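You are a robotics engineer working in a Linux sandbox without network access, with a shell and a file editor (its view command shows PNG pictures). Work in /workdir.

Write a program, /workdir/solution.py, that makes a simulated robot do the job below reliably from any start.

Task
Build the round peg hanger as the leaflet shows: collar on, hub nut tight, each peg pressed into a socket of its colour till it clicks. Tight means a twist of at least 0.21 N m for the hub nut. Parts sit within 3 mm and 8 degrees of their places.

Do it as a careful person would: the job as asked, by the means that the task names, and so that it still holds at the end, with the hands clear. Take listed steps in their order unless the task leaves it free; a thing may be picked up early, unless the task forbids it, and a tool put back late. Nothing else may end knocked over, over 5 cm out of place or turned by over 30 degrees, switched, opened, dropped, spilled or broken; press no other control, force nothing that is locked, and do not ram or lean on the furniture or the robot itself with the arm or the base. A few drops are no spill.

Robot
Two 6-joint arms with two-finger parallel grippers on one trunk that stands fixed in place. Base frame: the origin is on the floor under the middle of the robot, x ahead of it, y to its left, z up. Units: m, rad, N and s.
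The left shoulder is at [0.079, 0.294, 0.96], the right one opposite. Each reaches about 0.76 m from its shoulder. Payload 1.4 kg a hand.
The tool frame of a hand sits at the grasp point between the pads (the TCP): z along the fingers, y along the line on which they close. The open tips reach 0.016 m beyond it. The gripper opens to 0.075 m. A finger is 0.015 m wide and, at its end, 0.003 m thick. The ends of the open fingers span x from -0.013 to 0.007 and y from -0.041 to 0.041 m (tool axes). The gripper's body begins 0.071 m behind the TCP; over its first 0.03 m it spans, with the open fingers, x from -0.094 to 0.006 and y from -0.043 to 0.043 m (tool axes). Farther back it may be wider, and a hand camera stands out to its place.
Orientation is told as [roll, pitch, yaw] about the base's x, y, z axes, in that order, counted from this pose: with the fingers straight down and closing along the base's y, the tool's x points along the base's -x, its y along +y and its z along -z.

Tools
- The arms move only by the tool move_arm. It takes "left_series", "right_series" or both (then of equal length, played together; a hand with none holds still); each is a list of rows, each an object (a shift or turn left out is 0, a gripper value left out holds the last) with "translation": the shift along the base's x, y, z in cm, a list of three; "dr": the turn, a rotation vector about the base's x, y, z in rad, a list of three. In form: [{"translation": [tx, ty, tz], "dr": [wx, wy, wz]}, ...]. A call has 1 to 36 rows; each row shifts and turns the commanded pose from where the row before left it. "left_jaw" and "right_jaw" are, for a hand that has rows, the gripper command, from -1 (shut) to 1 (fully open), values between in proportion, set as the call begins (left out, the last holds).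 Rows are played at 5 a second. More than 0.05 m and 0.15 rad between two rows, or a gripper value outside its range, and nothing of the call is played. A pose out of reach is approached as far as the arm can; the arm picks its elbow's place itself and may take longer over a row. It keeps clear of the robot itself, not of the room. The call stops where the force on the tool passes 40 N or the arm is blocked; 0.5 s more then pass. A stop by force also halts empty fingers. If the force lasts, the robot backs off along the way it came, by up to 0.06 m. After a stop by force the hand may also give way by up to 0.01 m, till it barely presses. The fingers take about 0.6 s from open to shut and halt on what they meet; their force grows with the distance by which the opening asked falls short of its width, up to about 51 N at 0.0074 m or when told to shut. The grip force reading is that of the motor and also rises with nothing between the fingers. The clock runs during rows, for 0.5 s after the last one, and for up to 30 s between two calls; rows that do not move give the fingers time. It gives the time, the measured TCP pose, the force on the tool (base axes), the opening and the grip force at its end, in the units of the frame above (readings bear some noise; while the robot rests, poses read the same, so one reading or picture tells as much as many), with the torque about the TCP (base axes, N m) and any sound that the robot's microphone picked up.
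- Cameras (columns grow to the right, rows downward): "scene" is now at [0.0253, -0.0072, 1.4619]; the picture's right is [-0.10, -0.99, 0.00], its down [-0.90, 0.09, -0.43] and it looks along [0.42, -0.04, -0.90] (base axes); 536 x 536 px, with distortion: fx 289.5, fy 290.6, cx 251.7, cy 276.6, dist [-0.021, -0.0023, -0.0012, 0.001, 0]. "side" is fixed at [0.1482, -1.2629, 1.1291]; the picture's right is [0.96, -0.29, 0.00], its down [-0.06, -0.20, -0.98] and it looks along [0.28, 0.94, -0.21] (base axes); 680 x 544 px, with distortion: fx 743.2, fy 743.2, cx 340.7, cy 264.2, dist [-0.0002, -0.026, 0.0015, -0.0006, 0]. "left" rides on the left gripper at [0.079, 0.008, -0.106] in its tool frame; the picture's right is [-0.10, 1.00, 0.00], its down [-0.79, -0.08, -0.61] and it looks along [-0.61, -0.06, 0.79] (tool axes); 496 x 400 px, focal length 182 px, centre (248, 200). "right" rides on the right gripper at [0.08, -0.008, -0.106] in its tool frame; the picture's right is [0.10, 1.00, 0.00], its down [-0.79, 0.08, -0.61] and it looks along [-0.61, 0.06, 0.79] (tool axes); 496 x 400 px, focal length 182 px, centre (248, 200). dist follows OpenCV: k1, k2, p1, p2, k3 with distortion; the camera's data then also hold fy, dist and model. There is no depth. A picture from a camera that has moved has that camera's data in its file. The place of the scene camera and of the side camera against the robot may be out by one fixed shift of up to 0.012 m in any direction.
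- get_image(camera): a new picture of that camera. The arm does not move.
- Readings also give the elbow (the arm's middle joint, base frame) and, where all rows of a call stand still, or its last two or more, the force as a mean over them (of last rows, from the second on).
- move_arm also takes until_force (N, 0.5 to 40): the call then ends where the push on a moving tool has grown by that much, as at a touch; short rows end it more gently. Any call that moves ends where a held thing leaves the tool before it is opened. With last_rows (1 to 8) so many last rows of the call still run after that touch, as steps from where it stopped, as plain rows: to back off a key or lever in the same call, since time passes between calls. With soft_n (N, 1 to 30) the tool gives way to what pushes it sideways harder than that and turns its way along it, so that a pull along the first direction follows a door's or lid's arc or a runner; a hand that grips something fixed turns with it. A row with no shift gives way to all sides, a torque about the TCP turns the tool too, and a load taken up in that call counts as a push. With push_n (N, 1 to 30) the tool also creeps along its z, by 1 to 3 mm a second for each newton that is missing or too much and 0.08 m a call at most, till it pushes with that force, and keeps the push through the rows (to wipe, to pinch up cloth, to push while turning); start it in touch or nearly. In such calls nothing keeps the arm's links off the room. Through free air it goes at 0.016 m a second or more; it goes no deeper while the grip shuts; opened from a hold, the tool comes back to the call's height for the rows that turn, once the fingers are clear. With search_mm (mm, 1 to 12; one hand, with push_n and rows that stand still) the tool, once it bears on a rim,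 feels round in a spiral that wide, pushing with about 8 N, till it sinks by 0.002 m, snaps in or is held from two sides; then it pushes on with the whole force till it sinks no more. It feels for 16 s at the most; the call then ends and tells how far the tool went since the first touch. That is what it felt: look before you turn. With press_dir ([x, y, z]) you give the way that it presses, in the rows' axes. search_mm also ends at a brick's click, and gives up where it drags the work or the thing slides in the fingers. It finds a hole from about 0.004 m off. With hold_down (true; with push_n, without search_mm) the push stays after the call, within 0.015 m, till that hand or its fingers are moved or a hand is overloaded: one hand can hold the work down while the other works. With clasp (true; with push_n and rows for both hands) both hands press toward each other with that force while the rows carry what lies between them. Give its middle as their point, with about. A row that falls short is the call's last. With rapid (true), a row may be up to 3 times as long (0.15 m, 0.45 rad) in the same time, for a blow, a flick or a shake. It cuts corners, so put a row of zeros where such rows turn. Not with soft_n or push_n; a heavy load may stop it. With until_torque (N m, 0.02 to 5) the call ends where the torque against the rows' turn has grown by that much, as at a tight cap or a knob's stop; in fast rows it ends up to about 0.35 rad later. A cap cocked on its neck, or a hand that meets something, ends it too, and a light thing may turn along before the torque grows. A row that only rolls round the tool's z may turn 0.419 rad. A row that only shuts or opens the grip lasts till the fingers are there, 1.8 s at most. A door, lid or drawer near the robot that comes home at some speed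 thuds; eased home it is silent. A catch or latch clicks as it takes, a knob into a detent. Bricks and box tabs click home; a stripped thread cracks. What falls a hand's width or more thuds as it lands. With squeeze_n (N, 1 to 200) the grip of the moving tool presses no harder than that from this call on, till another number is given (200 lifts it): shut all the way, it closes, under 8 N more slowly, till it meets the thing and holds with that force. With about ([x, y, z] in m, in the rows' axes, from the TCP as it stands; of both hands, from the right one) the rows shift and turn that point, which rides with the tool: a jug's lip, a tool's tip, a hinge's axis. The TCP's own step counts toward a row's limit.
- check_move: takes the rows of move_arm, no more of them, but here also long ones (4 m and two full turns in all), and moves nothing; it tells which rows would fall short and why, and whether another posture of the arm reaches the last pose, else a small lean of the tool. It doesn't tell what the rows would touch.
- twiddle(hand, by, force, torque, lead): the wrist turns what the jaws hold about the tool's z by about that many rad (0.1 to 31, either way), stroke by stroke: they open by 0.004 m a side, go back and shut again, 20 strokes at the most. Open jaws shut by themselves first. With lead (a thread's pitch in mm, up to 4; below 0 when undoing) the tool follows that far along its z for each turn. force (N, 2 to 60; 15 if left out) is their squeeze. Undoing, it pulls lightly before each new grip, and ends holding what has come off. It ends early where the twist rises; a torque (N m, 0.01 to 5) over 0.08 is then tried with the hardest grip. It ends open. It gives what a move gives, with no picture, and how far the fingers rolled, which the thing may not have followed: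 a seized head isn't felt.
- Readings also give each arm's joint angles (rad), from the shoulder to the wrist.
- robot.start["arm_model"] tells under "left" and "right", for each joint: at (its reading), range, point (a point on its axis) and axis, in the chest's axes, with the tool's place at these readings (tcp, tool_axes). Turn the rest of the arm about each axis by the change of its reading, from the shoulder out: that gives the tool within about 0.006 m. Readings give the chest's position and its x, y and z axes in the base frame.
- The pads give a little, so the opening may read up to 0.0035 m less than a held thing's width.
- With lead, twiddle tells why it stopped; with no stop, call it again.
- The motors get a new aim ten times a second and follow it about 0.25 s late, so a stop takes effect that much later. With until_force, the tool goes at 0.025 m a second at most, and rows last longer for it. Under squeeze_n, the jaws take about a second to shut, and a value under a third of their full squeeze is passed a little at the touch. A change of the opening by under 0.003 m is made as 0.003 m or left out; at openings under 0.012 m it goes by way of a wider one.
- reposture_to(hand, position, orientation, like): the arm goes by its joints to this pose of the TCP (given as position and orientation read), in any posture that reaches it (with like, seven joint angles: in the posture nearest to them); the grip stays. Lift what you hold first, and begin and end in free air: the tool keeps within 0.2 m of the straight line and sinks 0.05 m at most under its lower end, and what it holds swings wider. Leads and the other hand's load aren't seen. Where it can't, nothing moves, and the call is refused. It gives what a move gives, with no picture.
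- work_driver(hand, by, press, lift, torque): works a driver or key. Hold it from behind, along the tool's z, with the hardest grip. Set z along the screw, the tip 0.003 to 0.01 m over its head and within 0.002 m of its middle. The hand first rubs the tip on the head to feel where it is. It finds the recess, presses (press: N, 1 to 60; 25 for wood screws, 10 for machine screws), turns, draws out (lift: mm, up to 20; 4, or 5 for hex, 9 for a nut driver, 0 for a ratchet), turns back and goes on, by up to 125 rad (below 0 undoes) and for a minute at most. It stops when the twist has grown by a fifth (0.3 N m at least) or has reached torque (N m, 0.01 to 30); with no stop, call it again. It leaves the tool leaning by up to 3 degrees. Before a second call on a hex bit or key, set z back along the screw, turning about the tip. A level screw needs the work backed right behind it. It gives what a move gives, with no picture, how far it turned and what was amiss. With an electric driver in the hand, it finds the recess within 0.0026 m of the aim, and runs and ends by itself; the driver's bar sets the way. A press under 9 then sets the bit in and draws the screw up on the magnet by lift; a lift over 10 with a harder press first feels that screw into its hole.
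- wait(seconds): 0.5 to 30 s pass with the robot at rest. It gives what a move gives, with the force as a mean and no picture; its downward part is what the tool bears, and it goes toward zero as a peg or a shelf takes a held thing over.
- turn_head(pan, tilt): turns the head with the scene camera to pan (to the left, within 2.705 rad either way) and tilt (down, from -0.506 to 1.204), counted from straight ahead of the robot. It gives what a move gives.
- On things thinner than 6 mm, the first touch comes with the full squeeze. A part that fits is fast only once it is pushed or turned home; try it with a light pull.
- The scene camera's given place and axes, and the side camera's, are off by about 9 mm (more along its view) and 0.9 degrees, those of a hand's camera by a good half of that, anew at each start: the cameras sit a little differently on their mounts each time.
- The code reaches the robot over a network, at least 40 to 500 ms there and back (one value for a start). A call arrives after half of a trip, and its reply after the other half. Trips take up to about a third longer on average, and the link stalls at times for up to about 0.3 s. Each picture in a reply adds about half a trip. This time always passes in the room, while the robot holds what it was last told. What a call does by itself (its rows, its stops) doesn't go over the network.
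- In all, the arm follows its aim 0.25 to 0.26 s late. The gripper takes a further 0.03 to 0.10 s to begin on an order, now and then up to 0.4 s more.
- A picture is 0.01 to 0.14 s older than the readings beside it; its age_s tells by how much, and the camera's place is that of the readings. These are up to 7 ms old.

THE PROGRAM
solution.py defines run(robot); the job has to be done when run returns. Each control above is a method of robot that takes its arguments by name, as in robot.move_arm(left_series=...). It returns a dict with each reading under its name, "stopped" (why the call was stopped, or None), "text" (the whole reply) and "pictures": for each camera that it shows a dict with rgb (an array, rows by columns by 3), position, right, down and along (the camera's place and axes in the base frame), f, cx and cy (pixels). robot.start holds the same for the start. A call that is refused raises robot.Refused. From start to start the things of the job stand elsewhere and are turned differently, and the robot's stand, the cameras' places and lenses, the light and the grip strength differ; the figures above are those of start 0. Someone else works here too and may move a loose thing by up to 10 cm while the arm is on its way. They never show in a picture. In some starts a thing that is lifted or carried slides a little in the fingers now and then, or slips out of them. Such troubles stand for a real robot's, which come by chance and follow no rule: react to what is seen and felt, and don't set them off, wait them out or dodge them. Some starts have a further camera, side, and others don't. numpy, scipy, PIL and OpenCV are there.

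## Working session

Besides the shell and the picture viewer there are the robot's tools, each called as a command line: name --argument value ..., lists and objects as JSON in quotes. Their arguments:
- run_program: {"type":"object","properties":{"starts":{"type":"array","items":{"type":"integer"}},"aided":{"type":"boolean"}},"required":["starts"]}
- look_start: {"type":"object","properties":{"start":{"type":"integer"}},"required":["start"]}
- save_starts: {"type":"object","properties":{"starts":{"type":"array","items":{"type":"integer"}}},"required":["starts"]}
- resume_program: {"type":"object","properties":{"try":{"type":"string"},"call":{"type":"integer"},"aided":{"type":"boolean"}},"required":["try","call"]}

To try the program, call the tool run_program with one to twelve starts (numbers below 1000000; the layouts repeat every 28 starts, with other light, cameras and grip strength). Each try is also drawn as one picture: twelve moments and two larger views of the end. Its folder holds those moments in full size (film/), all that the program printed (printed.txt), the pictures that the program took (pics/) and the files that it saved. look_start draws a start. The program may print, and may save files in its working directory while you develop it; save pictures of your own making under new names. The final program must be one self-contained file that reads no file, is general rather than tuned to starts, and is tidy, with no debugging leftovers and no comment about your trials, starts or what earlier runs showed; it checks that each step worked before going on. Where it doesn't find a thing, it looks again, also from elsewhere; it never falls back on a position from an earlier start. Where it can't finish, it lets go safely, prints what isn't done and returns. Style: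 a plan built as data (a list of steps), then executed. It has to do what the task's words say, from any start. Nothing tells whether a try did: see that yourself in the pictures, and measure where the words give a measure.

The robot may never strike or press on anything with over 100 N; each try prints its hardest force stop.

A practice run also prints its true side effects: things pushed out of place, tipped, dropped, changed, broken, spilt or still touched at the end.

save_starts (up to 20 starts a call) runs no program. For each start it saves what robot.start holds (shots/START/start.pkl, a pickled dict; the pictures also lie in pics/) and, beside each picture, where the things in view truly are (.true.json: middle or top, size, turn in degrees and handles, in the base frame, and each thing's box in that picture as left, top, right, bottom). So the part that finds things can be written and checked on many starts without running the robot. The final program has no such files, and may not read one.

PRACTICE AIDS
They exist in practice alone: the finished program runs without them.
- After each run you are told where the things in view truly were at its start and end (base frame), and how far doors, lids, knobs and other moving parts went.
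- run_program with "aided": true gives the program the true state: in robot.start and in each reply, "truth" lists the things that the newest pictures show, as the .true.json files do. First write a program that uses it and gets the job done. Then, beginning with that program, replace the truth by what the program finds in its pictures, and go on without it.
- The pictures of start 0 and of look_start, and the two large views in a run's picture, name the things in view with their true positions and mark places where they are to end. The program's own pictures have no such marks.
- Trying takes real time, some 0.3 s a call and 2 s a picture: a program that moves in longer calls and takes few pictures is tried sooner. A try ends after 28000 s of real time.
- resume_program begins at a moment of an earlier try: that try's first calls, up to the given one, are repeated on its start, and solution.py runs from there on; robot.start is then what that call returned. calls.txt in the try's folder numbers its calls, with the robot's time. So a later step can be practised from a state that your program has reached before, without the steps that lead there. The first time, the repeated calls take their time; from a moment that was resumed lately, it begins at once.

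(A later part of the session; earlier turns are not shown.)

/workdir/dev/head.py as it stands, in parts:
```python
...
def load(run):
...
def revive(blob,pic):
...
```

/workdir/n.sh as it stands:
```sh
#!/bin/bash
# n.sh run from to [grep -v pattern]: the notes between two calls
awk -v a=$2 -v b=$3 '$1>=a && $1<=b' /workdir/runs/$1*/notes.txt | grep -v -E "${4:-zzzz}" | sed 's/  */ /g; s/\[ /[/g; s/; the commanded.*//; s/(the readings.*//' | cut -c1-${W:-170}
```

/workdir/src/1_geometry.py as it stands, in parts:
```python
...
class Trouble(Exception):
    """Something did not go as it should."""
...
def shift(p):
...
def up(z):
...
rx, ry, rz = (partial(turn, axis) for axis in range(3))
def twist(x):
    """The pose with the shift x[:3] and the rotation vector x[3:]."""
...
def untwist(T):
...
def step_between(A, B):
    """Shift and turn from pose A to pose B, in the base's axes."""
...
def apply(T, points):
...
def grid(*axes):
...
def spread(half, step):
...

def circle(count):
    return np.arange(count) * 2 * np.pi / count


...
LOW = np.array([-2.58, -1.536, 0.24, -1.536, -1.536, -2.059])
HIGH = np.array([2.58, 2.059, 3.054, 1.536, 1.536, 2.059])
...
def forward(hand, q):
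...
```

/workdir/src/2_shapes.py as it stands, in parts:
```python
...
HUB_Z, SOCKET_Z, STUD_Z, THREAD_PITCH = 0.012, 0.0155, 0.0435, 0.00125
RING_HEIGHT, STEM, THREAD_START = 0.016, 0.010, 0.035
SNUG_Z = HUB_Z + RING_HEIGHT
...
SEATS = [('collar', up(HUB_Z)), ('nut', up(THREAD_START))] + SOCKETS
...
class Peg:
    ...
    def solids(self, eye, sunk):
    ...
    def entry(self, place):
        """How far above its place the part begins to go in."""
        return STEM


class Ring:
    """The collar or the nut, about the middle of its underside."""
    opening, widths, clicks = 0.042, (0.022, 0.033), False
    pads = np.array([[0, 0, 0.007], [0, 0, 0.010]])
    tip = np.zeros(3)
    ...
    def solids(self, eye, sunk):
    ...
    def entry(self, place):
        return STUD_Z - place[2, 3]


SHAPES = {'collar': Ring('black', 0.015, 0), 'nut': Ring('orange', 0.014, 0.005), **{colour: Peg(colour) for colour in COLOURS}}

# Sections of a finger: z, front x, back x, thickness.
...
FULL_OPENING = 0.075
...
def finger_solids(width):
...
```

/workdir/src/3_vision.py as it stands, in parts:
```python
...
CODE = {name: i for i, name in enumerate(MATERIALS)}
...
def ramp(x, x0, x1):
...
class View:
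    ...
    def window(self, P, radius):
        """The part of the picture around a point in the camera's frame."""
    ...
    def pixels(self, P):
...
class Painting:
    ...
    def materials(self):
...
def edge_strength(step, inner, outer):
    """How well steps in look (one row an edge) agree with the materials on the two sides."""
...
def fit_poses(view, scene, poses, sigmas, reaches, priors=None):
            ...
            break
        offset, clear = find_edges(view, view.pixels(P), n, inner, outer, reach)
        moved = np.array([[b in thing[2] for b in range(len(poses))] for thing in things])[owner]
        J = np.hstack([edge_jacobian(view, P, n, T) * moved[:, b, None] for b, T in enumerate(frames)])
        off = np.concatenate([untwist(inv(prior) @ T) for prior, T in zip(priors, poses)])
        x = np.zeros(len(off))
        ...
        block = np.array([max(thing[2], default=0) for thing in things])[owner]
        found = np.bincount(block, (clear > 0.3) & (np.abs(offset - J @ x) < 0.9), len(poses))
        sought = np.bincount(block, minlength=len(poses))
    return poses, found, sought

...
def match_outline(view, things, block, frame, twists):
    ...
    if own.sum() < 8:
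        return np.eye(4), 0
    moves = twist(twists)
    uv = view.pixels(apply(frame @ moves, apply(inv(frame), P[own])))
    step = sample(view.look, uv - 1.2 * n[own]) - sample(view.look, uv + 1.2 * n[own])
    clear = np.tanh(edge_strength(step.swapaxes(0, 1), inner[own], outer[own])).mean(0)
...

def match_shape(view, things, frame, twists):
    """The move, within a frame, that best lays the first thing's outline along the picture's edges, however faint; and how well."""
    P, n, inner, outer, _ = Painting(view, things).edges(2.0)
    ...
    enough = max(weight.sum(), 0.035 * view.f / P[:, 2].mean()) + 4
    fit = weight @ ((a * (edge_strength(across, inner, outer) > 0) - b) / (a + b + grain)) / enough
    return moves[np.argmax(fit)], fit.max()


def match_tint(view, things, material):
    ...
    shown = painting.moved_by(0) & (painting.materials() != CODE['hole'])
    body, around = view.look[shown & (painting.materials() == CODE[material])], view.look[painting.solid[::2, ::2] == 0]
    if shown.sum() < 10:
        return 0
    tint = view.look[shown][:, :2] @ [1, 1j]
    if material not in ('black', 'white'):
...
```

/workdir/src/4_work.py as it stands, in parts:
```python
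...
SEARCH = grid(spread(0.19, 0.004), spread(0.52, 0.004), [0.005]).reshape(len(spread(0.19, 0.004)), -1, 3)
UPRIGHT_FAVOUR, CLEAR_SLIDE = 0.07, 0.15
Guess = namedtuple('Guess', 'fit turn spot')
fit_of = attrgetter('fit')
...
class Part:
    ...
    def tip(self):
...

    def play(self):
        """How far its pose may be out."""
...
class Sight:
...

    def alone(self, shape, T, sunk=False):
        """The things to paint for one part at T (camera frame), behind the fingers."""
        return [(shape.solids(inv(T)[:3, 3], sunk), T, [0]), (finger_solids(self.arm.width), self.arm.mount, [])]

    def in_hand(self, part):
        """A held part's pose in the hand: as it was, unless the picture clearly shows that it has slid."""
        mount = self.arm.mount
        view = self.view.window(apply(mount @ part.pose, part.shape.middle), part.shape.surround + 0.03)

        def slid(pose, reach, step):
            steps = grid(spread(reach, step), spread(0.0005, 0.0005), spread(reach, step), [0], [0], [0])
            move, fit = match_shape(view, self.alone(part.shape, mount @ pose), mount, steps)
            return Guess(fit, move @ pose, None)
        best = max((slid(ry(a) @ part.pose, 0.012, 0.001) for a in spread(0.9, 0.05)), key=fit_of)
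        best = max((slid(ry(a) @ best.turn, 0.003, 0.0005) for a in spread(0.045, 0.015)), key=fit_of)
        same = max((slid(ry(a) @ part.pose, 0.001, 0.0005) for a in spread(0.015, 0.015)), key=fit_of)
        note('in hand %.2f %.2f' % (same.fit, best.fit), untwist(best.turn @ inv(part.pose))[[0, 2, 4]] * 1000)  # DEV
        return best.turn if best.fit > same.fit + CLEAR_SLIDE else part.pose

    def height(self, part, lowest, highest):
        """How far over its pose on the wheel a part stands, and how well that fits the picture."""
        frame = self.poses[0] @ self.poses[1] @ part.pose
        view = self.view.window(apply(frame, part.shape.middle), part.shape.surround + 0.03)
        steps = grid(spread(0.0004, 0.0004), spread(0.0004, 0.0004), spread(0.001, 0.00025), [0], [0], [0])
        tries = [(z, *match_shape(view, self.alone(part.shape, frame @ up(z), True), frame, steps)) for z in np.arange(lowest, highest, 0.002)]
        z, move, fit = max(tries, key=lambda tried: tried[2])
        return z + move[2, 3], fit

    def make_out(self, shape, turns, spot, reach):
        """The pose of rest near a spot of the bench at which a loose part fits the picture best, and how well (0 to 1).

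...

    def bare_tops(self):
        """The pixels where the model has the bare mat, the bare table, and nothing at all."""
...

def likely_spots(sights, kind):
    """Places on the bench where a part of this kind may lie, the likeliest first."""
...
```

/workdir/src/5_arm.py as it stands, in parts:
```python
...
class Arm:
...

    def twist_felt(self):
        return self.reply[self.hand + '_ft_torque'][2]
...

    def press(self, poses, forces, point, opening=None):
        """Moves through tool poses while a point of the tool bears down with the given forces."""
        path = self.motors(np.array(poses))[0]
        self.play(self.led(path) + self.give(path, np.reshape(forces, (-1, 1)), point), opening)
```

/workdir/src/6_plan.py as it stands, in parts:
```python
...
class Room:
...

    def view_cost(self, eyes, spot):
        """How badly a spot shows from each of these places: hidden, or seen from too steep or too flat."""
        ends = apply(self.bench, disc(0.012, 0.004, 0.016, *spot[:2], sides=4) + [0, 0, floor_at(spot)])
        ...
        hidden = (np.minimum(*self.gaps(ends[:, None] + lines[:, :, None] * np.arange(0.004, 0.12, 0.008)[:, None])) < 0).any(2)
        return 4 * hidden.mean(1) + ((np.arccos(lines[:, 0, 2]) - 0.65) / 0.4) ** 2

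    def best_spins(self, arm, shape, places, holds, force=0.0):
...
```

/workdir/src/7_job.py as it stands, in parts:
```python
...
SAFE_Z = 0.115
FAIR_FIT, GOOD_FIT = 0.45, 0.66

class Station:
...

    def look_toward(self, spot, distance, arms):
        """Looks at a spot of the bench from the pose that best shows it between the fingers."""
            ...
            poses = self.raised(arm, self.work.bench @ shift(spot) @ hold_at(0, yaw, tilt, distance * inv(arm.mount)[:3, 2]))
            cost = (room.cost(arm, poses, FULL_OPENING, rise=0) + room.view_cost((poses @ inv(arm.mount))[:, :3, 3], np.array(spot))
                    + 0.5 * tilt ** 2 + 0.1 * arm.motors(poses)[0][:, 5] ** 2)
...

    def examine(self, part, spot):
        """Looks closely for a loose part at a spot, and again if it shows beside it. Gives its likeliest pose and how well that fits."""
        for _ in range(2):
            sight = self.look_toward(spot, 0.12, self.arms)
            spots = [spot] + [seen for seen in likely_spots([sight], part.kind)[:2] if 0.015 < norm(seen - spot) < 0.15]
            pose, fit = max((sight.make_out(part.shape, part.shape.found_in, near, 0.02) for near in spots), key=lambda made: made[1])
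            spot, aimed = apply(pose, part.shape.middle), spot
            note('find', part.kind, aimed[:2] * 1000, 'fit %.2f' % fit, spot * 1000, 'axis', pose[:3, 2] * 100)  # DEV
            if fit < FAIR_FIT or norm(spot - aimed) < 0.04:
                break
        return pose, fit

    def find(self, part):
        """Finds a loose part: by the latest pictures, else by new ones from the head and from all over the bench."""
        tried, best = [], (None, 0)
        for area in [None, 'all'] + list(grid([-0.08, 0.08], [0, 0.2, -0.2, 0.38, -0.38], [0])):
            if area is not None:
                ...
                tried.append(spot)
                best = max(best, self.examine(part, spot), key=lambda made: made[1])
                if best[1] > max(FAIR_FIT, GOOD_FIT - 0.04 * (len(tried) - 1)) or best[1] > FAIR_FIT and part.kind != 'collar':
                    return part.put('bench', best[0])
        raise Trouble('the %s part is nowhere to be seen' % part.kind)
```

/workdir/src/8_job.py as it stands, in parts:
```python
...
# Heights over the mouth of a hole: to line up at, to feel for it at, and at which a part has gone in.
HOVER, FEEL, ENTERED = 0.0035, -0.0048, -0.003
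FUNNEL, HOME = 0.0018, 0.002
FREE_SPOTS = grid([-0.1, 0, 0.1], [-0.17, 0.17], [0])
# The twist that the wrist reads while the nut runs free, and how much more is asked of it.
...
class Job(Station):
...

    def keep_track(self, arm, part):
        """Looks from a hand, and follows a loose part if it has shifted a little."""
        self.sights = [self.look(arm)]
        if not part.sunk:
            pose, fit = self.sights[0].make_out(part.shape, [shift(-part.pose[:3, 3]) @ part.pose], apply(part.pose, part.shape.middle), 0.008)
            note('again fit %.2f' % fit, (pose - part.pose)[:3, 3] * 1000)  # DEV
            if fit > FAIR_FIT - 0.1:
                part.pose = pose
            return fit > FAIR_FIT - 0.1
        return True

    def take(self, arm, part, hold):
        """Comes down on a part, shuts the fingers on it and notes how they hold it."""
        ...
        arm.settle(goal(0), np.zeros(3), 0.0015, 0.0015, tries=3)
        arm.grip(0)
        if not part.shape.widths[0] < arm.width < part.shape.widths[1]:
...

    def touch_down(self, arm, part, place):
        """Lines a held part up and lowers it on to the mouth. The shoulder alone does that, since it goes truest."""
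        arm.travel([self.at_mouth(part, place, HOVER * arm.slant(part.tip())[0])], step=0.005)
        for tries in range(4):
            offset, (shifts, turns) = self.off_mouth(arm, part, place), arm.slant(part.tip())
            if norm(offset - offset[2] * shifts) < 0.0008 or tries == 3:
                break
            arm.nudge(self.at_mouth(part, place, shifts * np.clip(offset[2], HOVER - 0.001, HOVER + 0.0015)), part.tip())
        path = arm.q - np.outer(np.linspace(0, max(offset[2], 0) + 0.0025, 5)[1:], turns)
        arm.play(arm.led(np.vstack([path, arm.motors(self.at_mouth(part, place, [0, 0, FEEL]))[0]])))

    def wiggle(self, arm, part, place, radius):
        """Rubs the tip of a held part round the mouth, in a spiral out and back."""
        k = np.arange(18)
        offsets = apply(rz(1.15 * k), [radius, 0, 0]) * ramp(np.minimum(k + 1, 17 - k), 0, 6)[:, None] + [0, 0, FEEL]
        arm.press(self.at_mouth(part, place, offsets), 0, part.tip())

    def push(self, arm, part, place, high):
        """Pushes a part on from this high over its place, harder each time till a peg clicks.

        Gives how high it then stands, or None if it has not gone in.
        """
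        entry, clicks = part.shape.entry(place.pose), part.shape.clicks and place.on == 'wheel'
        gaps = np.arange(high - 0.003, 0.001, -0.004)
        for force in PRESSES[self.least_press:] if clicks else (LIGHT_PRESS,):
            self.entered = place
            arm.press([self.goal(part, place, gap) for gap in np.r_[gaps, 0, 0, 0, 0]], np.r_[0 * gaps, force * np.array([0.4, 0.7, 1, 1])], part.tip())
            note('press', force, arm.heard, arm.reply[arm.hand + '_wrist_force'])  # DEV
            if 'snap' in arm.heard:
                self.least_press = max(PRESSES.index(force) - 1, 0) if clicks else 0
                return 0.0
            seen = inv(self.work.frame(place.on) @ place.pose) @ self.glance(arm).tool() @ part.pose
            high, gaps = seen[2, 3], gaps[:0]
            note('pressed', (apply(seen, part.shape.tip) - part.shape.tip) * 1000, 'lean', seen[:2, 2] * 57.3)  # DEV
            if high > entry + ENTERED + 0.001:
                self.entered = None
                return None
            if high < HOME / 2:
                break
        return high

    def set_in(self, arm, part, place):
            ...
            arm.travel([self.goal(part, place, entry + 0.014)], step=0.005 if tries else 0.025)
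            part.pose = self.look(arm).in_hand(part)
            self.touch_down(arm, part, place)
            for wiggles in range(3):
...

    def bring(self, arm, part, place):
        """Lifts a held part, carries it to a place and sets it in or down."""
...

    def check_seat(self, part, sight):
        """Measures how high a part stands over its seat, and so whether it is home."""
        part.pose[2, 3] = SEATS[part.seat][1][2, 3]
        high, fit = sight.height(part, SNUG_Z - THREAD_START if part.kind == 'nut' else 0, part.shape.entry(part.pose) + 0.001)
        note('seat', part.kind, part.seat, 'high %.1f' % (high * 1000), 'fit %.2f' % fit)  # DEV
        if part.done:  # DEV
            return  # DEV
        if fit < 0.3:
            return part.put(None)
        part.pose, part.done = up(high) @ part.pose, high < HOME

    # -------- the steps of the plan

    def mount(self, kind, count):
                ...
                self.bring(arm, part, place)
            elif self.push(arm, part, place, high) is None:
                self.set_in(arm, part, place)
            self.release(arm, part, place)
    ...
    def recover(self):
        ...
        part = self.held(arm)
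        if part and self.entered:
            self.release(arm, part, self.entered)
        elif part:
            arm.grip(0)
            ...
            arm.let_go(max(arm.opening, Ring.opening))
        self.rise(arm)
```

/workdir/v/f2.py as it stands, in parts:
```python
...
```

View /workdir/v/a.png

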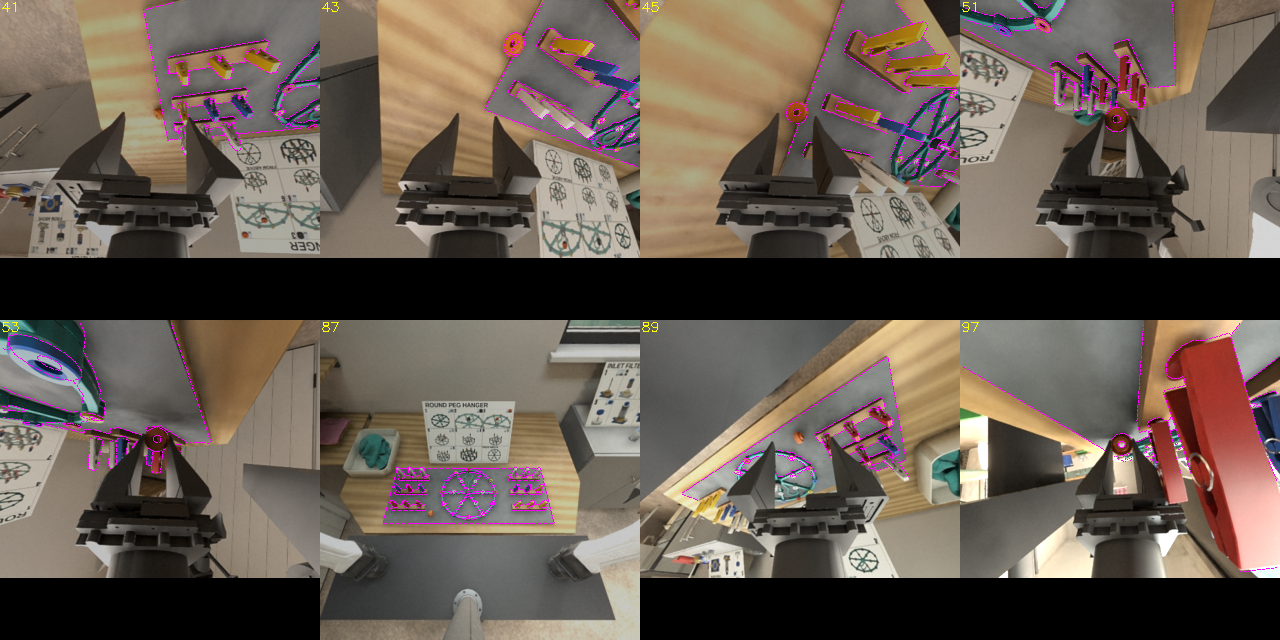

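```bash
cd /workdir
python3 - <<'E'
p='src/3_vision.py'; s=open(p).read()
s=s.replace('''        offset, clear = find_edges(view, view.pixels(P), n, inner, outer, reach)
''','''        offset, clear = find_edges(view, view.pixels(P), n, inner, outer, reach)
        trust = np.minimum(P[:, 2] / 0.1, 1)
''').replace('''        off = np.concatenate([untwist(inv(prior)''','''        J, offset = J * trust[:, None], offset * trust
        off = np.concatenate([untwist(inv(prior)''')
s=s.replace('''        found = np.bincount(block, (clear > 0.3) & (np.abs(offset - J @ x) < 0.9), len(poses))
        sought = np.bincount(block, minlength=len(poses))
''','''        found = np.bincount(block, trust ** 2 * (clear > 0.3) * (np.abs(offset - J @ x) < 0.9), len(poses))
        sought = np.bincount(block, trust ** 2, len(poses))
''')
open(p,'w').write(s)

p='src/4_work.py'; s=open(p).read()
s=s.replace("UPRIGHT_FAVOUR, CLEAR_SLIDE = 0.07, 0.15\nGuess = namedtuple('Guess', 'fit turn spot')","Guess = namedtuple('Guess', 'fit pose')")
a=s.index('    def alone('); b=s.index('    def bare_tops(')
s=s[:a]+'''    def alone(self, shape, T, sunk=False):
        """The picture around one part at T (camera frame), and the things to paint there."""
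        return (self.view.window(apply(T, shape.middle), shape.surround + 0.035),
                [(shape.solids(inv(T)[:3, 3], sunk), T, [0]), (finger_solids(self.arm.width), self.arm.mount, [])])

    def slid(self, shape, frame, pose, shifts, sunk=False):
        """A part's pose in a frame (camera frame) after the one of the shifts that fits the picture best."""
        fits = match_shape(*self.alone(shape, frame @ pose, sunk), frame, shifts)
        return Guess(fits.max(), shift(shifts[fits.argmax()]) @ pose)

    def follow(self, part):
        """The pose of a loose part that may have shifted a little on the bench."""
        near = self.slid(part.shape, self.poses[0], part.pose, lattice(0.008, 0.008, 0, 0.001))
        return self.slid(part.shape, self.poses[0], near.pose, lattice(0.001, 0.001, 0, 0.00025))

    def in_hand(self, part):
        """How well a held part fits the picture as it was taken, and the best fit if it has slid between the fingers."""
        def best(pose, angles, reach, step):
            return max((self.slid(part.shape, self.arm.mount, ry(a) @ pose, lattice(reach, 0.0005, reach, step)) for a in angles), key=fit_of)
        same = best(part.pose, spread(0.015, 0.015), 0.001, 0.0005)
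        slid = best(best(part.pose, spread(0.9, 0.05), 0.012, 0.001).pose, spread(0.045, 0.015), 0.003, 0.0005)
        note('in hand %.2f %.2f' % (same.fit, slid.fit), untwist(slid.pose @ inv(part.pose))[[0, 2, 4]] * 1000)  # DEV
        return same, slid

    def on_seat(self, part, heights):
        """The pose of a part on the wheel at the one of the heights that fits best."""
        wheel, shifts = self.poses[0] @ self.poses[1], lattice(0.0004, 0.0004, 0.001, 0.0004)
        return max((self.slid(part.shape, wheel, up(z - part.pose[2, 3]) @ part.pose, shifts, True) for z in heights), key=fit_of)

'''+s[b:]
s=s.replace('''def likely_spots(''','''def make_out(sights, shape, spot):
    """The pose near a spot of the bench at which a loose part fits the pictures best, and how well (0 to 1)."""
    eyes = np.array([inv(sight.poses[0])[:3, 3] for sight in sights])

    def crossed(turned):
        apart = [sight.slid(shape, sight.poses[0], at_rest(shape, turned, spot), lattice(0.02, 0.02, 0, 0.0012)) for sight in sights]
        middles = np.array([apply(guess.pose, shape.middle) for guess in apart])
        rays = (middles - eyes) / norm(middles - eyes, axis=1, keepdims=True)
        across = np.eye(3) - rays[:, :, None] * rays[:, None] + np.diag([0, 0, 0.01])
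        middle = np.linalg.solve(across.sum(0), np.einsum('kij,kj->i', across, middles))
        return Guess(np.mean([guess.fit for guess in apart]), shift(middle) @ turned @ shift(-shape.middle))

    def slid(T, reach, step, rests):
        shifts = lattice(reach, reach, 0 if rests else reach, step)
        fits = np.mean([match_shape(*sight.alone(shape, sight.poses[0] @ T), sight.poses[0], shifts) for sight in sights], 0)
        return Guess(fits.max(), shift(shifts[fits.argmax()]) @ T)

    def refined(guess):
        T, flat = guess.pose, abs(guess.pose[2, 2]) > 0.9999
        if flat:
            T = slid(at_rest(shape, shift(-T[:3, 3]) @ T, apply(T, shape.middle)), 0.006, 0.001, True).pose
        for angle in () if flat else (0.15, 0.1, 0.05, 0.025):
            turns = shift(shape.middle) @ twist(angle * np.vstack([np.eye(6)[3:], -np.eye(6)[3:], np.zeros(6)])) @ shift(-shape.middle)
            T = max((slid(T @ R, 0.002, 0.0007, len(sights) < 2) for R in turns), key=fit_of).pose
        fit, T = slid(T, 0.001, 0.00025, flat or len(sights) < 2)
        tint = max(match_tint(*sight.alone(shape, sight.poses[0] @ T), shape.material) for sight in sights)
        return Guess((fit + shape.favour(T)) * tint, T)
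    guesses = sorted(map(crossed, shape.found_in), key=lambda guess: guess.fit + shape.favour(guess.pose))
    return max(map(refined, guesses[-6:]), key=fit_of)


def likely_spots(''')
open(p,'w').write(s)

p='src/3_vision.py'; s=open(p).read()
s=s.replace('''def match_shape(view, things, frame, twists):
    """The move, within a frame, that best lays the first thing's outline along the picture's edges, however faint; and how well."""''','''def match_shape(view, things, frame, shifts):
    """For each shift within a frame, how well the first thing's outline then runs along the picture's edges, however faint."""''')
s=s.replace('''        return np.eye(4), 0
    moves = twist(twists)
    uv = view.pixels(apply(frame @ moves, apply(inv(frame), P))).swapaxes(0, 1)
''','''        return np.zeros(len(shifts))
    uv = view.pixels(P[:, None] + shifts @ frame[:3, :3].T)
''')
s=s.replace('''    fit = weight @ ((a * (edge_strength(across, inner, outer) > 0) - b) / (a + b + grain)) / enough
    return moves[np.argmax(fit)], fit.max()
''','''    return weight @ ((a * (edge_strength(across, inner, outer) > 0) - b) / (a + b + grain)) / enough
''')
s=s.replace("    body, around = view.look[shown & (painting.materials() == CODE[material])], view.look[painting.solid[::2, ::2] == 0]\n    if shown.sum() < 10:\n        return 0\n",
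"    around = (cv2.dilate(shown.astype(np.uint8), np.ones((15, 15))) > 0) & (painting.solid[::2, ::2] == 0)\n    body, around = view.look[shown & (painting.materials() == CODE[material])], view.look[around]\n    if min(shown.sum(), len(around)) < 10:\n        return 0\n")
open(p,'w').write(s)

p='src/1_geometry.py'; s=open(p).read()
s=s.replace('''def circle(count):''','''def lattice(x, y, z, step):
    return grid(spread(x, step), spread(y, step), spread(z, step))


def circle(count):''')
open(p,'w').write(s)

p='src/2_shapes.py'; s=open(p).read()
s=s.replace('''        return STEM

''','''        return STEM

    def favour(self, T):
        """How much likelier than others a loose pose is, on the scale of a picture's fit."""
        return -0.1 * abs(T[2, 2])

''')
s=s.replace('''        return STUD_Z - place[2, 3]
''','''        return STUD_Z - place[2, 3]

    def favour(self, T):
        return 0.07 * (T[2, 2] > 0.9999) - 0.04 * (self.boss > 0 and T[2, 2] < -0.3)
''')
open(p,'w').write(s)

p='src/6_plan.py'; s=open(p).read()
s=s.replace('''    def view_cost(self, eyes, spot):
        """How badly a spot shows from each of these places: hidden, or seen from too steep or too flat."""''','''    def view_cost(self, eyes, spot, earlier):
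        """How badly a spot shows from each of these places: hidden, from too steep or too flat, or as in an earlier sight."""''')
s=s.replace('''        return 4 * hidden.mean(1) + ((np.arccos(lines[:, 0, 2]) - 0.65) / 0.4) ** 2
''','''        cost = 4 * hidden.mean(1) + ((np.arccos(lines[:, 0, 2]) - 0.65) / 0.4) ** 2
        for sight in earlier:
            line = (self.bench @ inv(sight.poses[0]))[:3, 3] - ends[0]
            cost += 5 * ramp(lines[:, 0] @ line / norm(line), 0.3, 1)
        return cost
''')
open(p,'w').write(s)

p='src/7_job.py'; s=open(p).read()
s=s.replace("    def look_toward(self, spot, distance, arms):","    def look_toward(self, spot, distance, arms, earlier=()):").replace("[:, :3, 3], np.array(spot))","[:, :3, 3], np.array(spot), earlier)")
a=s.index('    def examine('); b=s.index('    def find(self')
s=s[:a]+'''    def examine(self, part, spot):
        """Looks closely for a loose part at a spot or beside it; unless it plainly lies flat, from a second side too."""
        for _ in range(2):
            sights = [self.look_toward(spot, 0.12, self.arms)]
            spots = [spot] + [seen for seen in likely_spots(sights, part.kind)[:2] if 0.015 < norm(seen - spot) < 0.15]
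            guess = max((make_out(sights, part.shape, near) for near in spots), key=fit_of)
            spot, aimed = apply(guess.pose, part.shape.middle), spot
            note('find', part.kind, aimed[:2] * 1000, 'fit %.2f' % guess.fit, spot * 1000, 'axis', guess.pose[:3, 2] * 100)  # DEV
            if guess.fit < FAIR_FIT or norm(spot - aimed) < 0.04:
                break
        if guess.fit > POOR_FIT and (guess.fit < PLAIN_FIT or guess.pose[2, 2] < 0.9999):
            guess = make_out(sights + [self.look_toward(spot, 0.12, self.arms, sights)], part.shape, spot)
            note('find', part.kind, aimed[:2] * 1000, 'fit %.2f' % guess.fit, apply(guess.pose, part.shape.middle) * 1000, 'axis', guess.pose[:3, 2] * 100, 'two')  # DEV
        return guess

'''+s[b:]
s=s.replace("tried, best = [], (None, 0)","tried, best = [], Guess(0, None)")
s=s.replace('''                best = max(best, self.examine(part, spot), key=lambda made: made[1])
                if best[1] > max(FAIR_FIT, GOOD_FIT - 0.04 * (len(tried) - 1)) or best[1] > FAIR_FIT and part.kind != 'collar':
                    return part.put('bench', best[0])
''','''                best = max(best, self.examine(part, spot), key=fit_of)
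                if best.fit > FAIR_FIT + (part.kind != 'nut') * max(0.2 - 0.04 * len(tried), 0):
                    return part.put('bench', best.pose)
''')
s=s.replace("FAIR_FIT, GOOD_FIT = 0.45, 0.66","POOR_FIT, FAIR_FIT, PLAIN_FIT = 0.33, 0.45, 0.85")
open(p,'w').write(s)

p='src/5_arm.py'; s=open(p).read()
a=s.index('    def play('); b=s.index('    def twist_felt(')
s=s[:a]+'''    def play(self, aims, opening=None, check=False):
        """Plays joint commands as rows, and raises Trouble if they would not be, or were not, followed to the end."""
        self.opening = self.opening if opening is None else opening
        steps, last, self.heard = [], self.aim, ''
        for aim in np.clip(aims, LOW + 0.02, HIGH - 0.02):
            x = step_between(forward(self.hand, last), forward(self.hand, aim))
            count = int(max(norm(x[:3]) / ROW_SHIFT, norm(x[3:]) / ROW_TURN)) + 1
            steps += list(np.linspace(last, aim, count + 1)[1:])
            last = aim
        for i in range(0, len(steps), MOST_ROWS):
            some = steps[i:i + MOST_ROWS]
            poses = forward(self.hand, np.array([self.aim] + some))
            rows = {self.hand + '_series': [{'translation': (100 * x[:3]).tolist(), 'dr': x[3:].tolist()} for x in map(step_between, poses, poses[1:])]}
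            if check and any('fall short' in key for key in self.robot.check_move(**rows)):
                raise Trouble('the %s arm has no room to press there' % self.hand)
            self.take(self.robot.move_arm(**rows, **{self.hand + '_jaw': 2 * self.opening / FULL_OPENING - 1}))
            self.aim = some[-1]
            self.heard += self.reply.get('heard', '')
            fault = self.reply['stopped'] or next((key for key in self.reply if 'out of reach' in key), None)
            if fault:
                self.aim, self.in_step = self.q.copy(), False
                raise Trouble(fault)

    def grip(self):
        self.play([self.aim] * 3, 0)

    def let_go(self, opening):
        """Opens the fingers, but first takes any load off the arm, which would else spring forward."""
        if norm(step_between(forward(self.hand, self.q), forward(self.hand, self.aim))[:3]) > 0.018:
            self.play([self.q] * 2)
        self.play([self.q] * 3, opening)

'''+s[b:]
s=s.replace('''    def press(self, poses, forces, point, opening=None):''','''    def press(self, poses, forces, point):''').replace("np.reshape(forces, (-1, 1)), point), opening)","np.reshape(forces, (-1, 1)), point), check=np.max(forces) > 0)")
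open(p,'w').write(s)

p='src/8_job.py'; s=open(p).read()
s=s.replace("arm.grip(0)","arm.grip()")
a=s.index('    def keep_track('); b=s.index('    def take(')
s=s[:a]+'''    def keep_track(self, arm, part):
        """Looks from a hand, follows a loose part if it has shifted a little, and tells whether it is still there."""
        self.sights = [self.look(arm)]
        fit, pose = Guess(1, part.pose) if part.sunk else self.sights[0].follow(part)
        note('again fit %.2f' % fit, (pose - part.pose)[:3, 3] * 1000) if not part.sunk else 0  # DEV
        if fit > POOR_FIT:
            part.pose = pose
        return fit > POOR_FIT

'''+s[b:]
a=s.index('    def touch_down('); b=s.index('    def bring(')
s=s[:a]+'''    def touch_down(self, arm, part, place):
        """Lines a held part up and lowers it on to the mouth. The shoulder alone does that, since it goes truest."""
        arm.travel([self.at_mouth(part, place, HOVER * arm.slant(part.tip())[0])], step=0.005)
        for tries in range(4):
            offset, (shifts, turns) = self.off_mouth(arm, part, place), arm.slant(part.tip())
            if norm(offset - offset[2] * shifts) < 0.0008 + 0.0002 * tries or tries == 3:
                break
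            arm.nudge(self.at_mouth(part, place, shifts * np.clip(offset[2], HOVER - 0.001, HOVER + 0.0015)), part.tip())
        path = arm.q - np.outer(np.linspace(0, max(offset[2], 0) + 0.0025, 5)[1:], turns)
        arm.play(arm.led(np.vstack([path, arm.motors(self.at_mouth(part, place, [[0, 0, FEEL / 1.5], [0, 0, FEEL]]))[0]])))
        return self.off_mouth(arm, part, place)

    def wiggle(self, arm, part, place, radius, depth):
        """Rubs the tip of a held part lightly round the mouth, in a spiral out and back."""
        k = np.arange(18)
        offsets = apply(rz(1.15 * k), [radius, 0, 0]) * ramp(np.minimum(k + 1, 17 - k), 0, 6)[:, None] + [0, 0, depth - 0.0035]
        note('wiggle')  # DEV
        arm.press(self.at_mouth(part, place, np.vstack([offsets, [0, 0, FEEL]])), 0, part.tip())
        return self.off_mouth(arm, part, place)

    def push(self, arm, part, place, high):
        """Pushes a part home from this high over its place, harder each time till a peg clicks. Tells whether it got there."""
        entry, clicks = part.shape.entry(place.pose), part.shape.clicks and place.on == 'wheel'
        gaps = np.arange(high - 0.003, 0.001, -0.004)
        for force in PRESSES[self.least_press:] if clicks else (LIGHT_PRESS,):
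            self.entered = place if high < entry + ENTERED else None
            try:
                arm.press(self.goal(part, place, np.r_[gaps, 0 * PRESS_RAMP]), np.r_[0 * gaps, force * PRESS_RAMP], part.tip())
            except Trouble:
                if 'snap' not in arm.heard:
                    raise
            note('press', force, arm.heard, arm.reply[arm.hand + '_wrist_force'])  # DEV
            if 'snap' in arm.heard:
                self.least_press = max(PRESSES.index(force) - 1, 0) if clicks else 0
                return True
            *across, depth = self.off_mouth(arm, part, place)
            high, gaps = entry + depth, gaps[:0]
            note('pressed', np.r_[across, high] * 1000)  # DEV
            if not clicks or not BUMP[0] < high < BUMP[1] or norm(across) > 0.005:
                break
        return abs(high) < HOME / 2 and norm(across) < 0.0025 if clicks else depth < ENTERED

    def feel_in(self, arm, part, place, tries):
        """Sets the tip of a held part on the mouth of its place, rubs it in if need be, and pushes. Tells whether it went in."""
        *across, depth = self.touch_down(arm, part, place)
        if part.shape.clicks and place.on == 'wheel':
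            if depth > ENTERED and (tries or norm(across) > FUNNEL):
                *across, depth = self.wiggle(arm, part, place, 0.004 + 0.0005 * tries, depth)
        else:
            for radius in (0.005, 0.0065):
                if depth > ENTERED:
                    *across, depth = self.wiggle(arm, part, place, radius + 0.001 * tries, depth)
            if depth > ENTERED:
                return False
        return norm(across) < 0.005 and self.push(arm, part, place, part.shape.entry(place.pose) + depth)

    def set_in(self, arm, part, place):
        """Gets a held part into a place. If it misses, it tries again as though the part had turned a little between the fingers."""
        taken = part.pose
        for tries, turned in enumerate((0, 0, 0.05, -0.05, 0.1, -0.1)):
            arm.travel([self.at_mouth(part, place, [0, 0, 0.012])], step=0.005 if tries else 0.025)
            self.entered = place if tries else None
            sight = self.look(arm)
            if tries and arm.miss(self.at_mouth(part, place, np.zeros(3)), part.tip())[2] > 0:
                raise Trouble('the %s part sticks half way' % part.kind)
            self.entered, part.pose = None, taken
            same, slid = sight.in_hand(part)
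            if slid.fit > max(same.fit + (0.25, 0.1)[tries > 0], 0.6):
                taken = slid.pose
            part.pose = ry(turned) @ taken
            if self.feel_in(arm, part, place, tries):
                return
        self.entered, part.pose = None, taken
        raise Trouble('the %s part does not go in' % part.kind)

'''+s[b:]
s=s.replace('''        part.pose = self.look(arm).in_hand(part)
        arm.travel([self.goal(part, place, -0.001)]''','''        self.look(arm)
        arm.travel([self.goal(part, place, -0.001)]''')
a=s.index('    def check_seat('); b=s.index('    # -------- the steps of the plan')
s=s[:a]+'''    def check_seat(self, part, sight):
        """Measures how high a part stands over its seat, and so whether it is home."""
        seat = SEATS[part.seat][1]
        fit, pose = sight.on_seat(part, np.arange(min(seat[2, 3], SNUG_Z), seat[2, 3] + part.shape.entry(seat) + 0.001, 0.002))
        note('seat', part.kind, part.seat, 'high %.1f' % ((pose - seat)[2, 3] * 1000), 'fit %.2f' % fit)  # DEV
        if part.done:  # DEV
            return  # DEV
        if fit < POOR_FIT:
            return part.put(None)
        part.pose[2, 3], part.done = pose[2, 3], pose[2, 3] < seat[2, 3] + HOME

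'''+s[b:]
s=s.replace("            elif self.push(arm, part, place, high) is None:\n","            elif not self.push(arm, part, place, high):\n")
s=s.replace("HOVER, FEEL, ENTERED = 0.0035, -0.0048, -0.003\nFUNNEL, HOME = 0.0018, 0.002\n","HOVER, FEEL, ENTERED = 0.004, -0.0065, -0.003\n# How far off a socket still catches a peg, the heights at which the peg waits to click, and the height that counts as home.\nFUNNEL, BUMP, HOME = 0.0018, (0.0028, 0.0078), 0.0024\nPRESS_RAMP = np.array([0.35, 0.55, 0.7, 0.85, 1, 1, 1, 1, 0.5, 0])\n")
s=s.replace('''        if part and self.entered:
            self.release(arm, part, self.entered)
''','''        if part and self.entered and arm.width > part.shape.widths[0]:
            arm.travel([self.at_mouth(part, self.entered, [0, 0, FEEL])], step=0.004)
            self.release(arm, part, self.entered)
''').replace('''        self.rise(arm)
''','''        self.entered = None
        self.rise(arm)
''')
open(p,'w').write(s)
E
cat > v/r6.py <<'E'
DS=pickle.load(open('v/ds.pkl','rb')); G={}
for d in DS:
    if d[2]=='nut' and d[0] in (31,37,48,63,28): G.setdefault(d[0],[]).append(d)
for r,ds in G.items():
    S=[revive(d[6],d[7]) for d in ds]; c=ds[0][3]
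    for ss in (S[:1],S[1:],S):
        t0=time.time(); f,T=make_out(ss,SHAPES['nut'],c+[.007,-.005,0]); print(r,len(ss),'%.2f'%f,((apply(T,SHAPES['nut'].middle)-c)*1000).round(1),T[:3,2],'%.1fs'%(time.time()-t0))
D=load('020_start115'); last={n:b for c,n,b in D['sights']}; S=[revive(last[n],D['pictures'][n]) for n in (41,43,45)]
for ss in (S[:1],S[:2],S[::2]):
    f,T=make_out(ss,SHAPES['nut'],np.array([.028,-.388,0])); print('%.2f'%f,apply(T,SHAPES['nut'].middle)*1000,T[:3,2])
for n in (53,60,67,74):
    s=revive(last[n],D['pictures'][n]); s.fit(WIDE_REACHES); print(s.found,s.sought,s.sound())
E
./off.sh v/r6.py
```

```text
31 1 0.81 [-0.5 -0.2  0.5] [-0.   -0.75  0.66] 0.7s
31 1 0.81 [0.3 0.3 0.5] [ 0.04 -0.81  0.58] 0.9s
31 2 0.79 [ 0.9 -0.2 -1.3] [ 0.05 -0.73  0.68] 2.3s
28 1 0.86 [-0.2 -0.2 -0. ] [0. 0. 1.] 0.6s
28 1 0.84 [-0.9 -0.2 -0. ] [0. 0. 1.] 0.7s
28 2 0.85 [-0.7 -0.1 -0. ] [0. 0. 1.] 2.0s
37 1 0.74 [2.2 2.9 0. ] [-0.99  0.04  0.1 ] 0.6s
37 1 0.79 [4.6 4.1 0. ] [-0.99  0.02 -0.1 ] 0.8s
37 2 0.76 [ 8.4  4.8 -6.5] [-1.  0.  0.] 2.0s
48 1 0.75 [0.2 2.9 0.1] [ 0.   -0.54  0.84] 0.7s
48 1 0.83 [-1.2  3.2  0.1] [ 0.13 -0.42  0.9 ] 0.8s
48 2 0.77 [ 0.7  3.6 -1.1] [ 0.07 -0.56  0.82] 2.0s
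63 1 0.68 [-0.9 -0.7  0. ] [-0.15 -0.99  0.  ] 0.7s
63 1 0.68 [-0.5 -0.5  0. ] [-0.   -0.99 -0.15] 0.7s
63 2 0.63 [-2.8 -0.6  1.6] [-0.15 -0.99  0.02] 1.9s
0.74 [  31.4 -388.2    4.5] [-0.02 -0.65  0.76]
0.79 [  32.04 -388.51    3.69] [-0.   -0.61  0.8 ]
0.77 [  31.46 -387.78    4.42] [-0.   -0.68  0.73]
[212.12  88.09] [250.45 267.18] False
[227.8   74.58] [263.98 261.12] False
[192.41  92.82] [250.45 270.65] False
[208.53  79.43] [232.53 243.77] False
```

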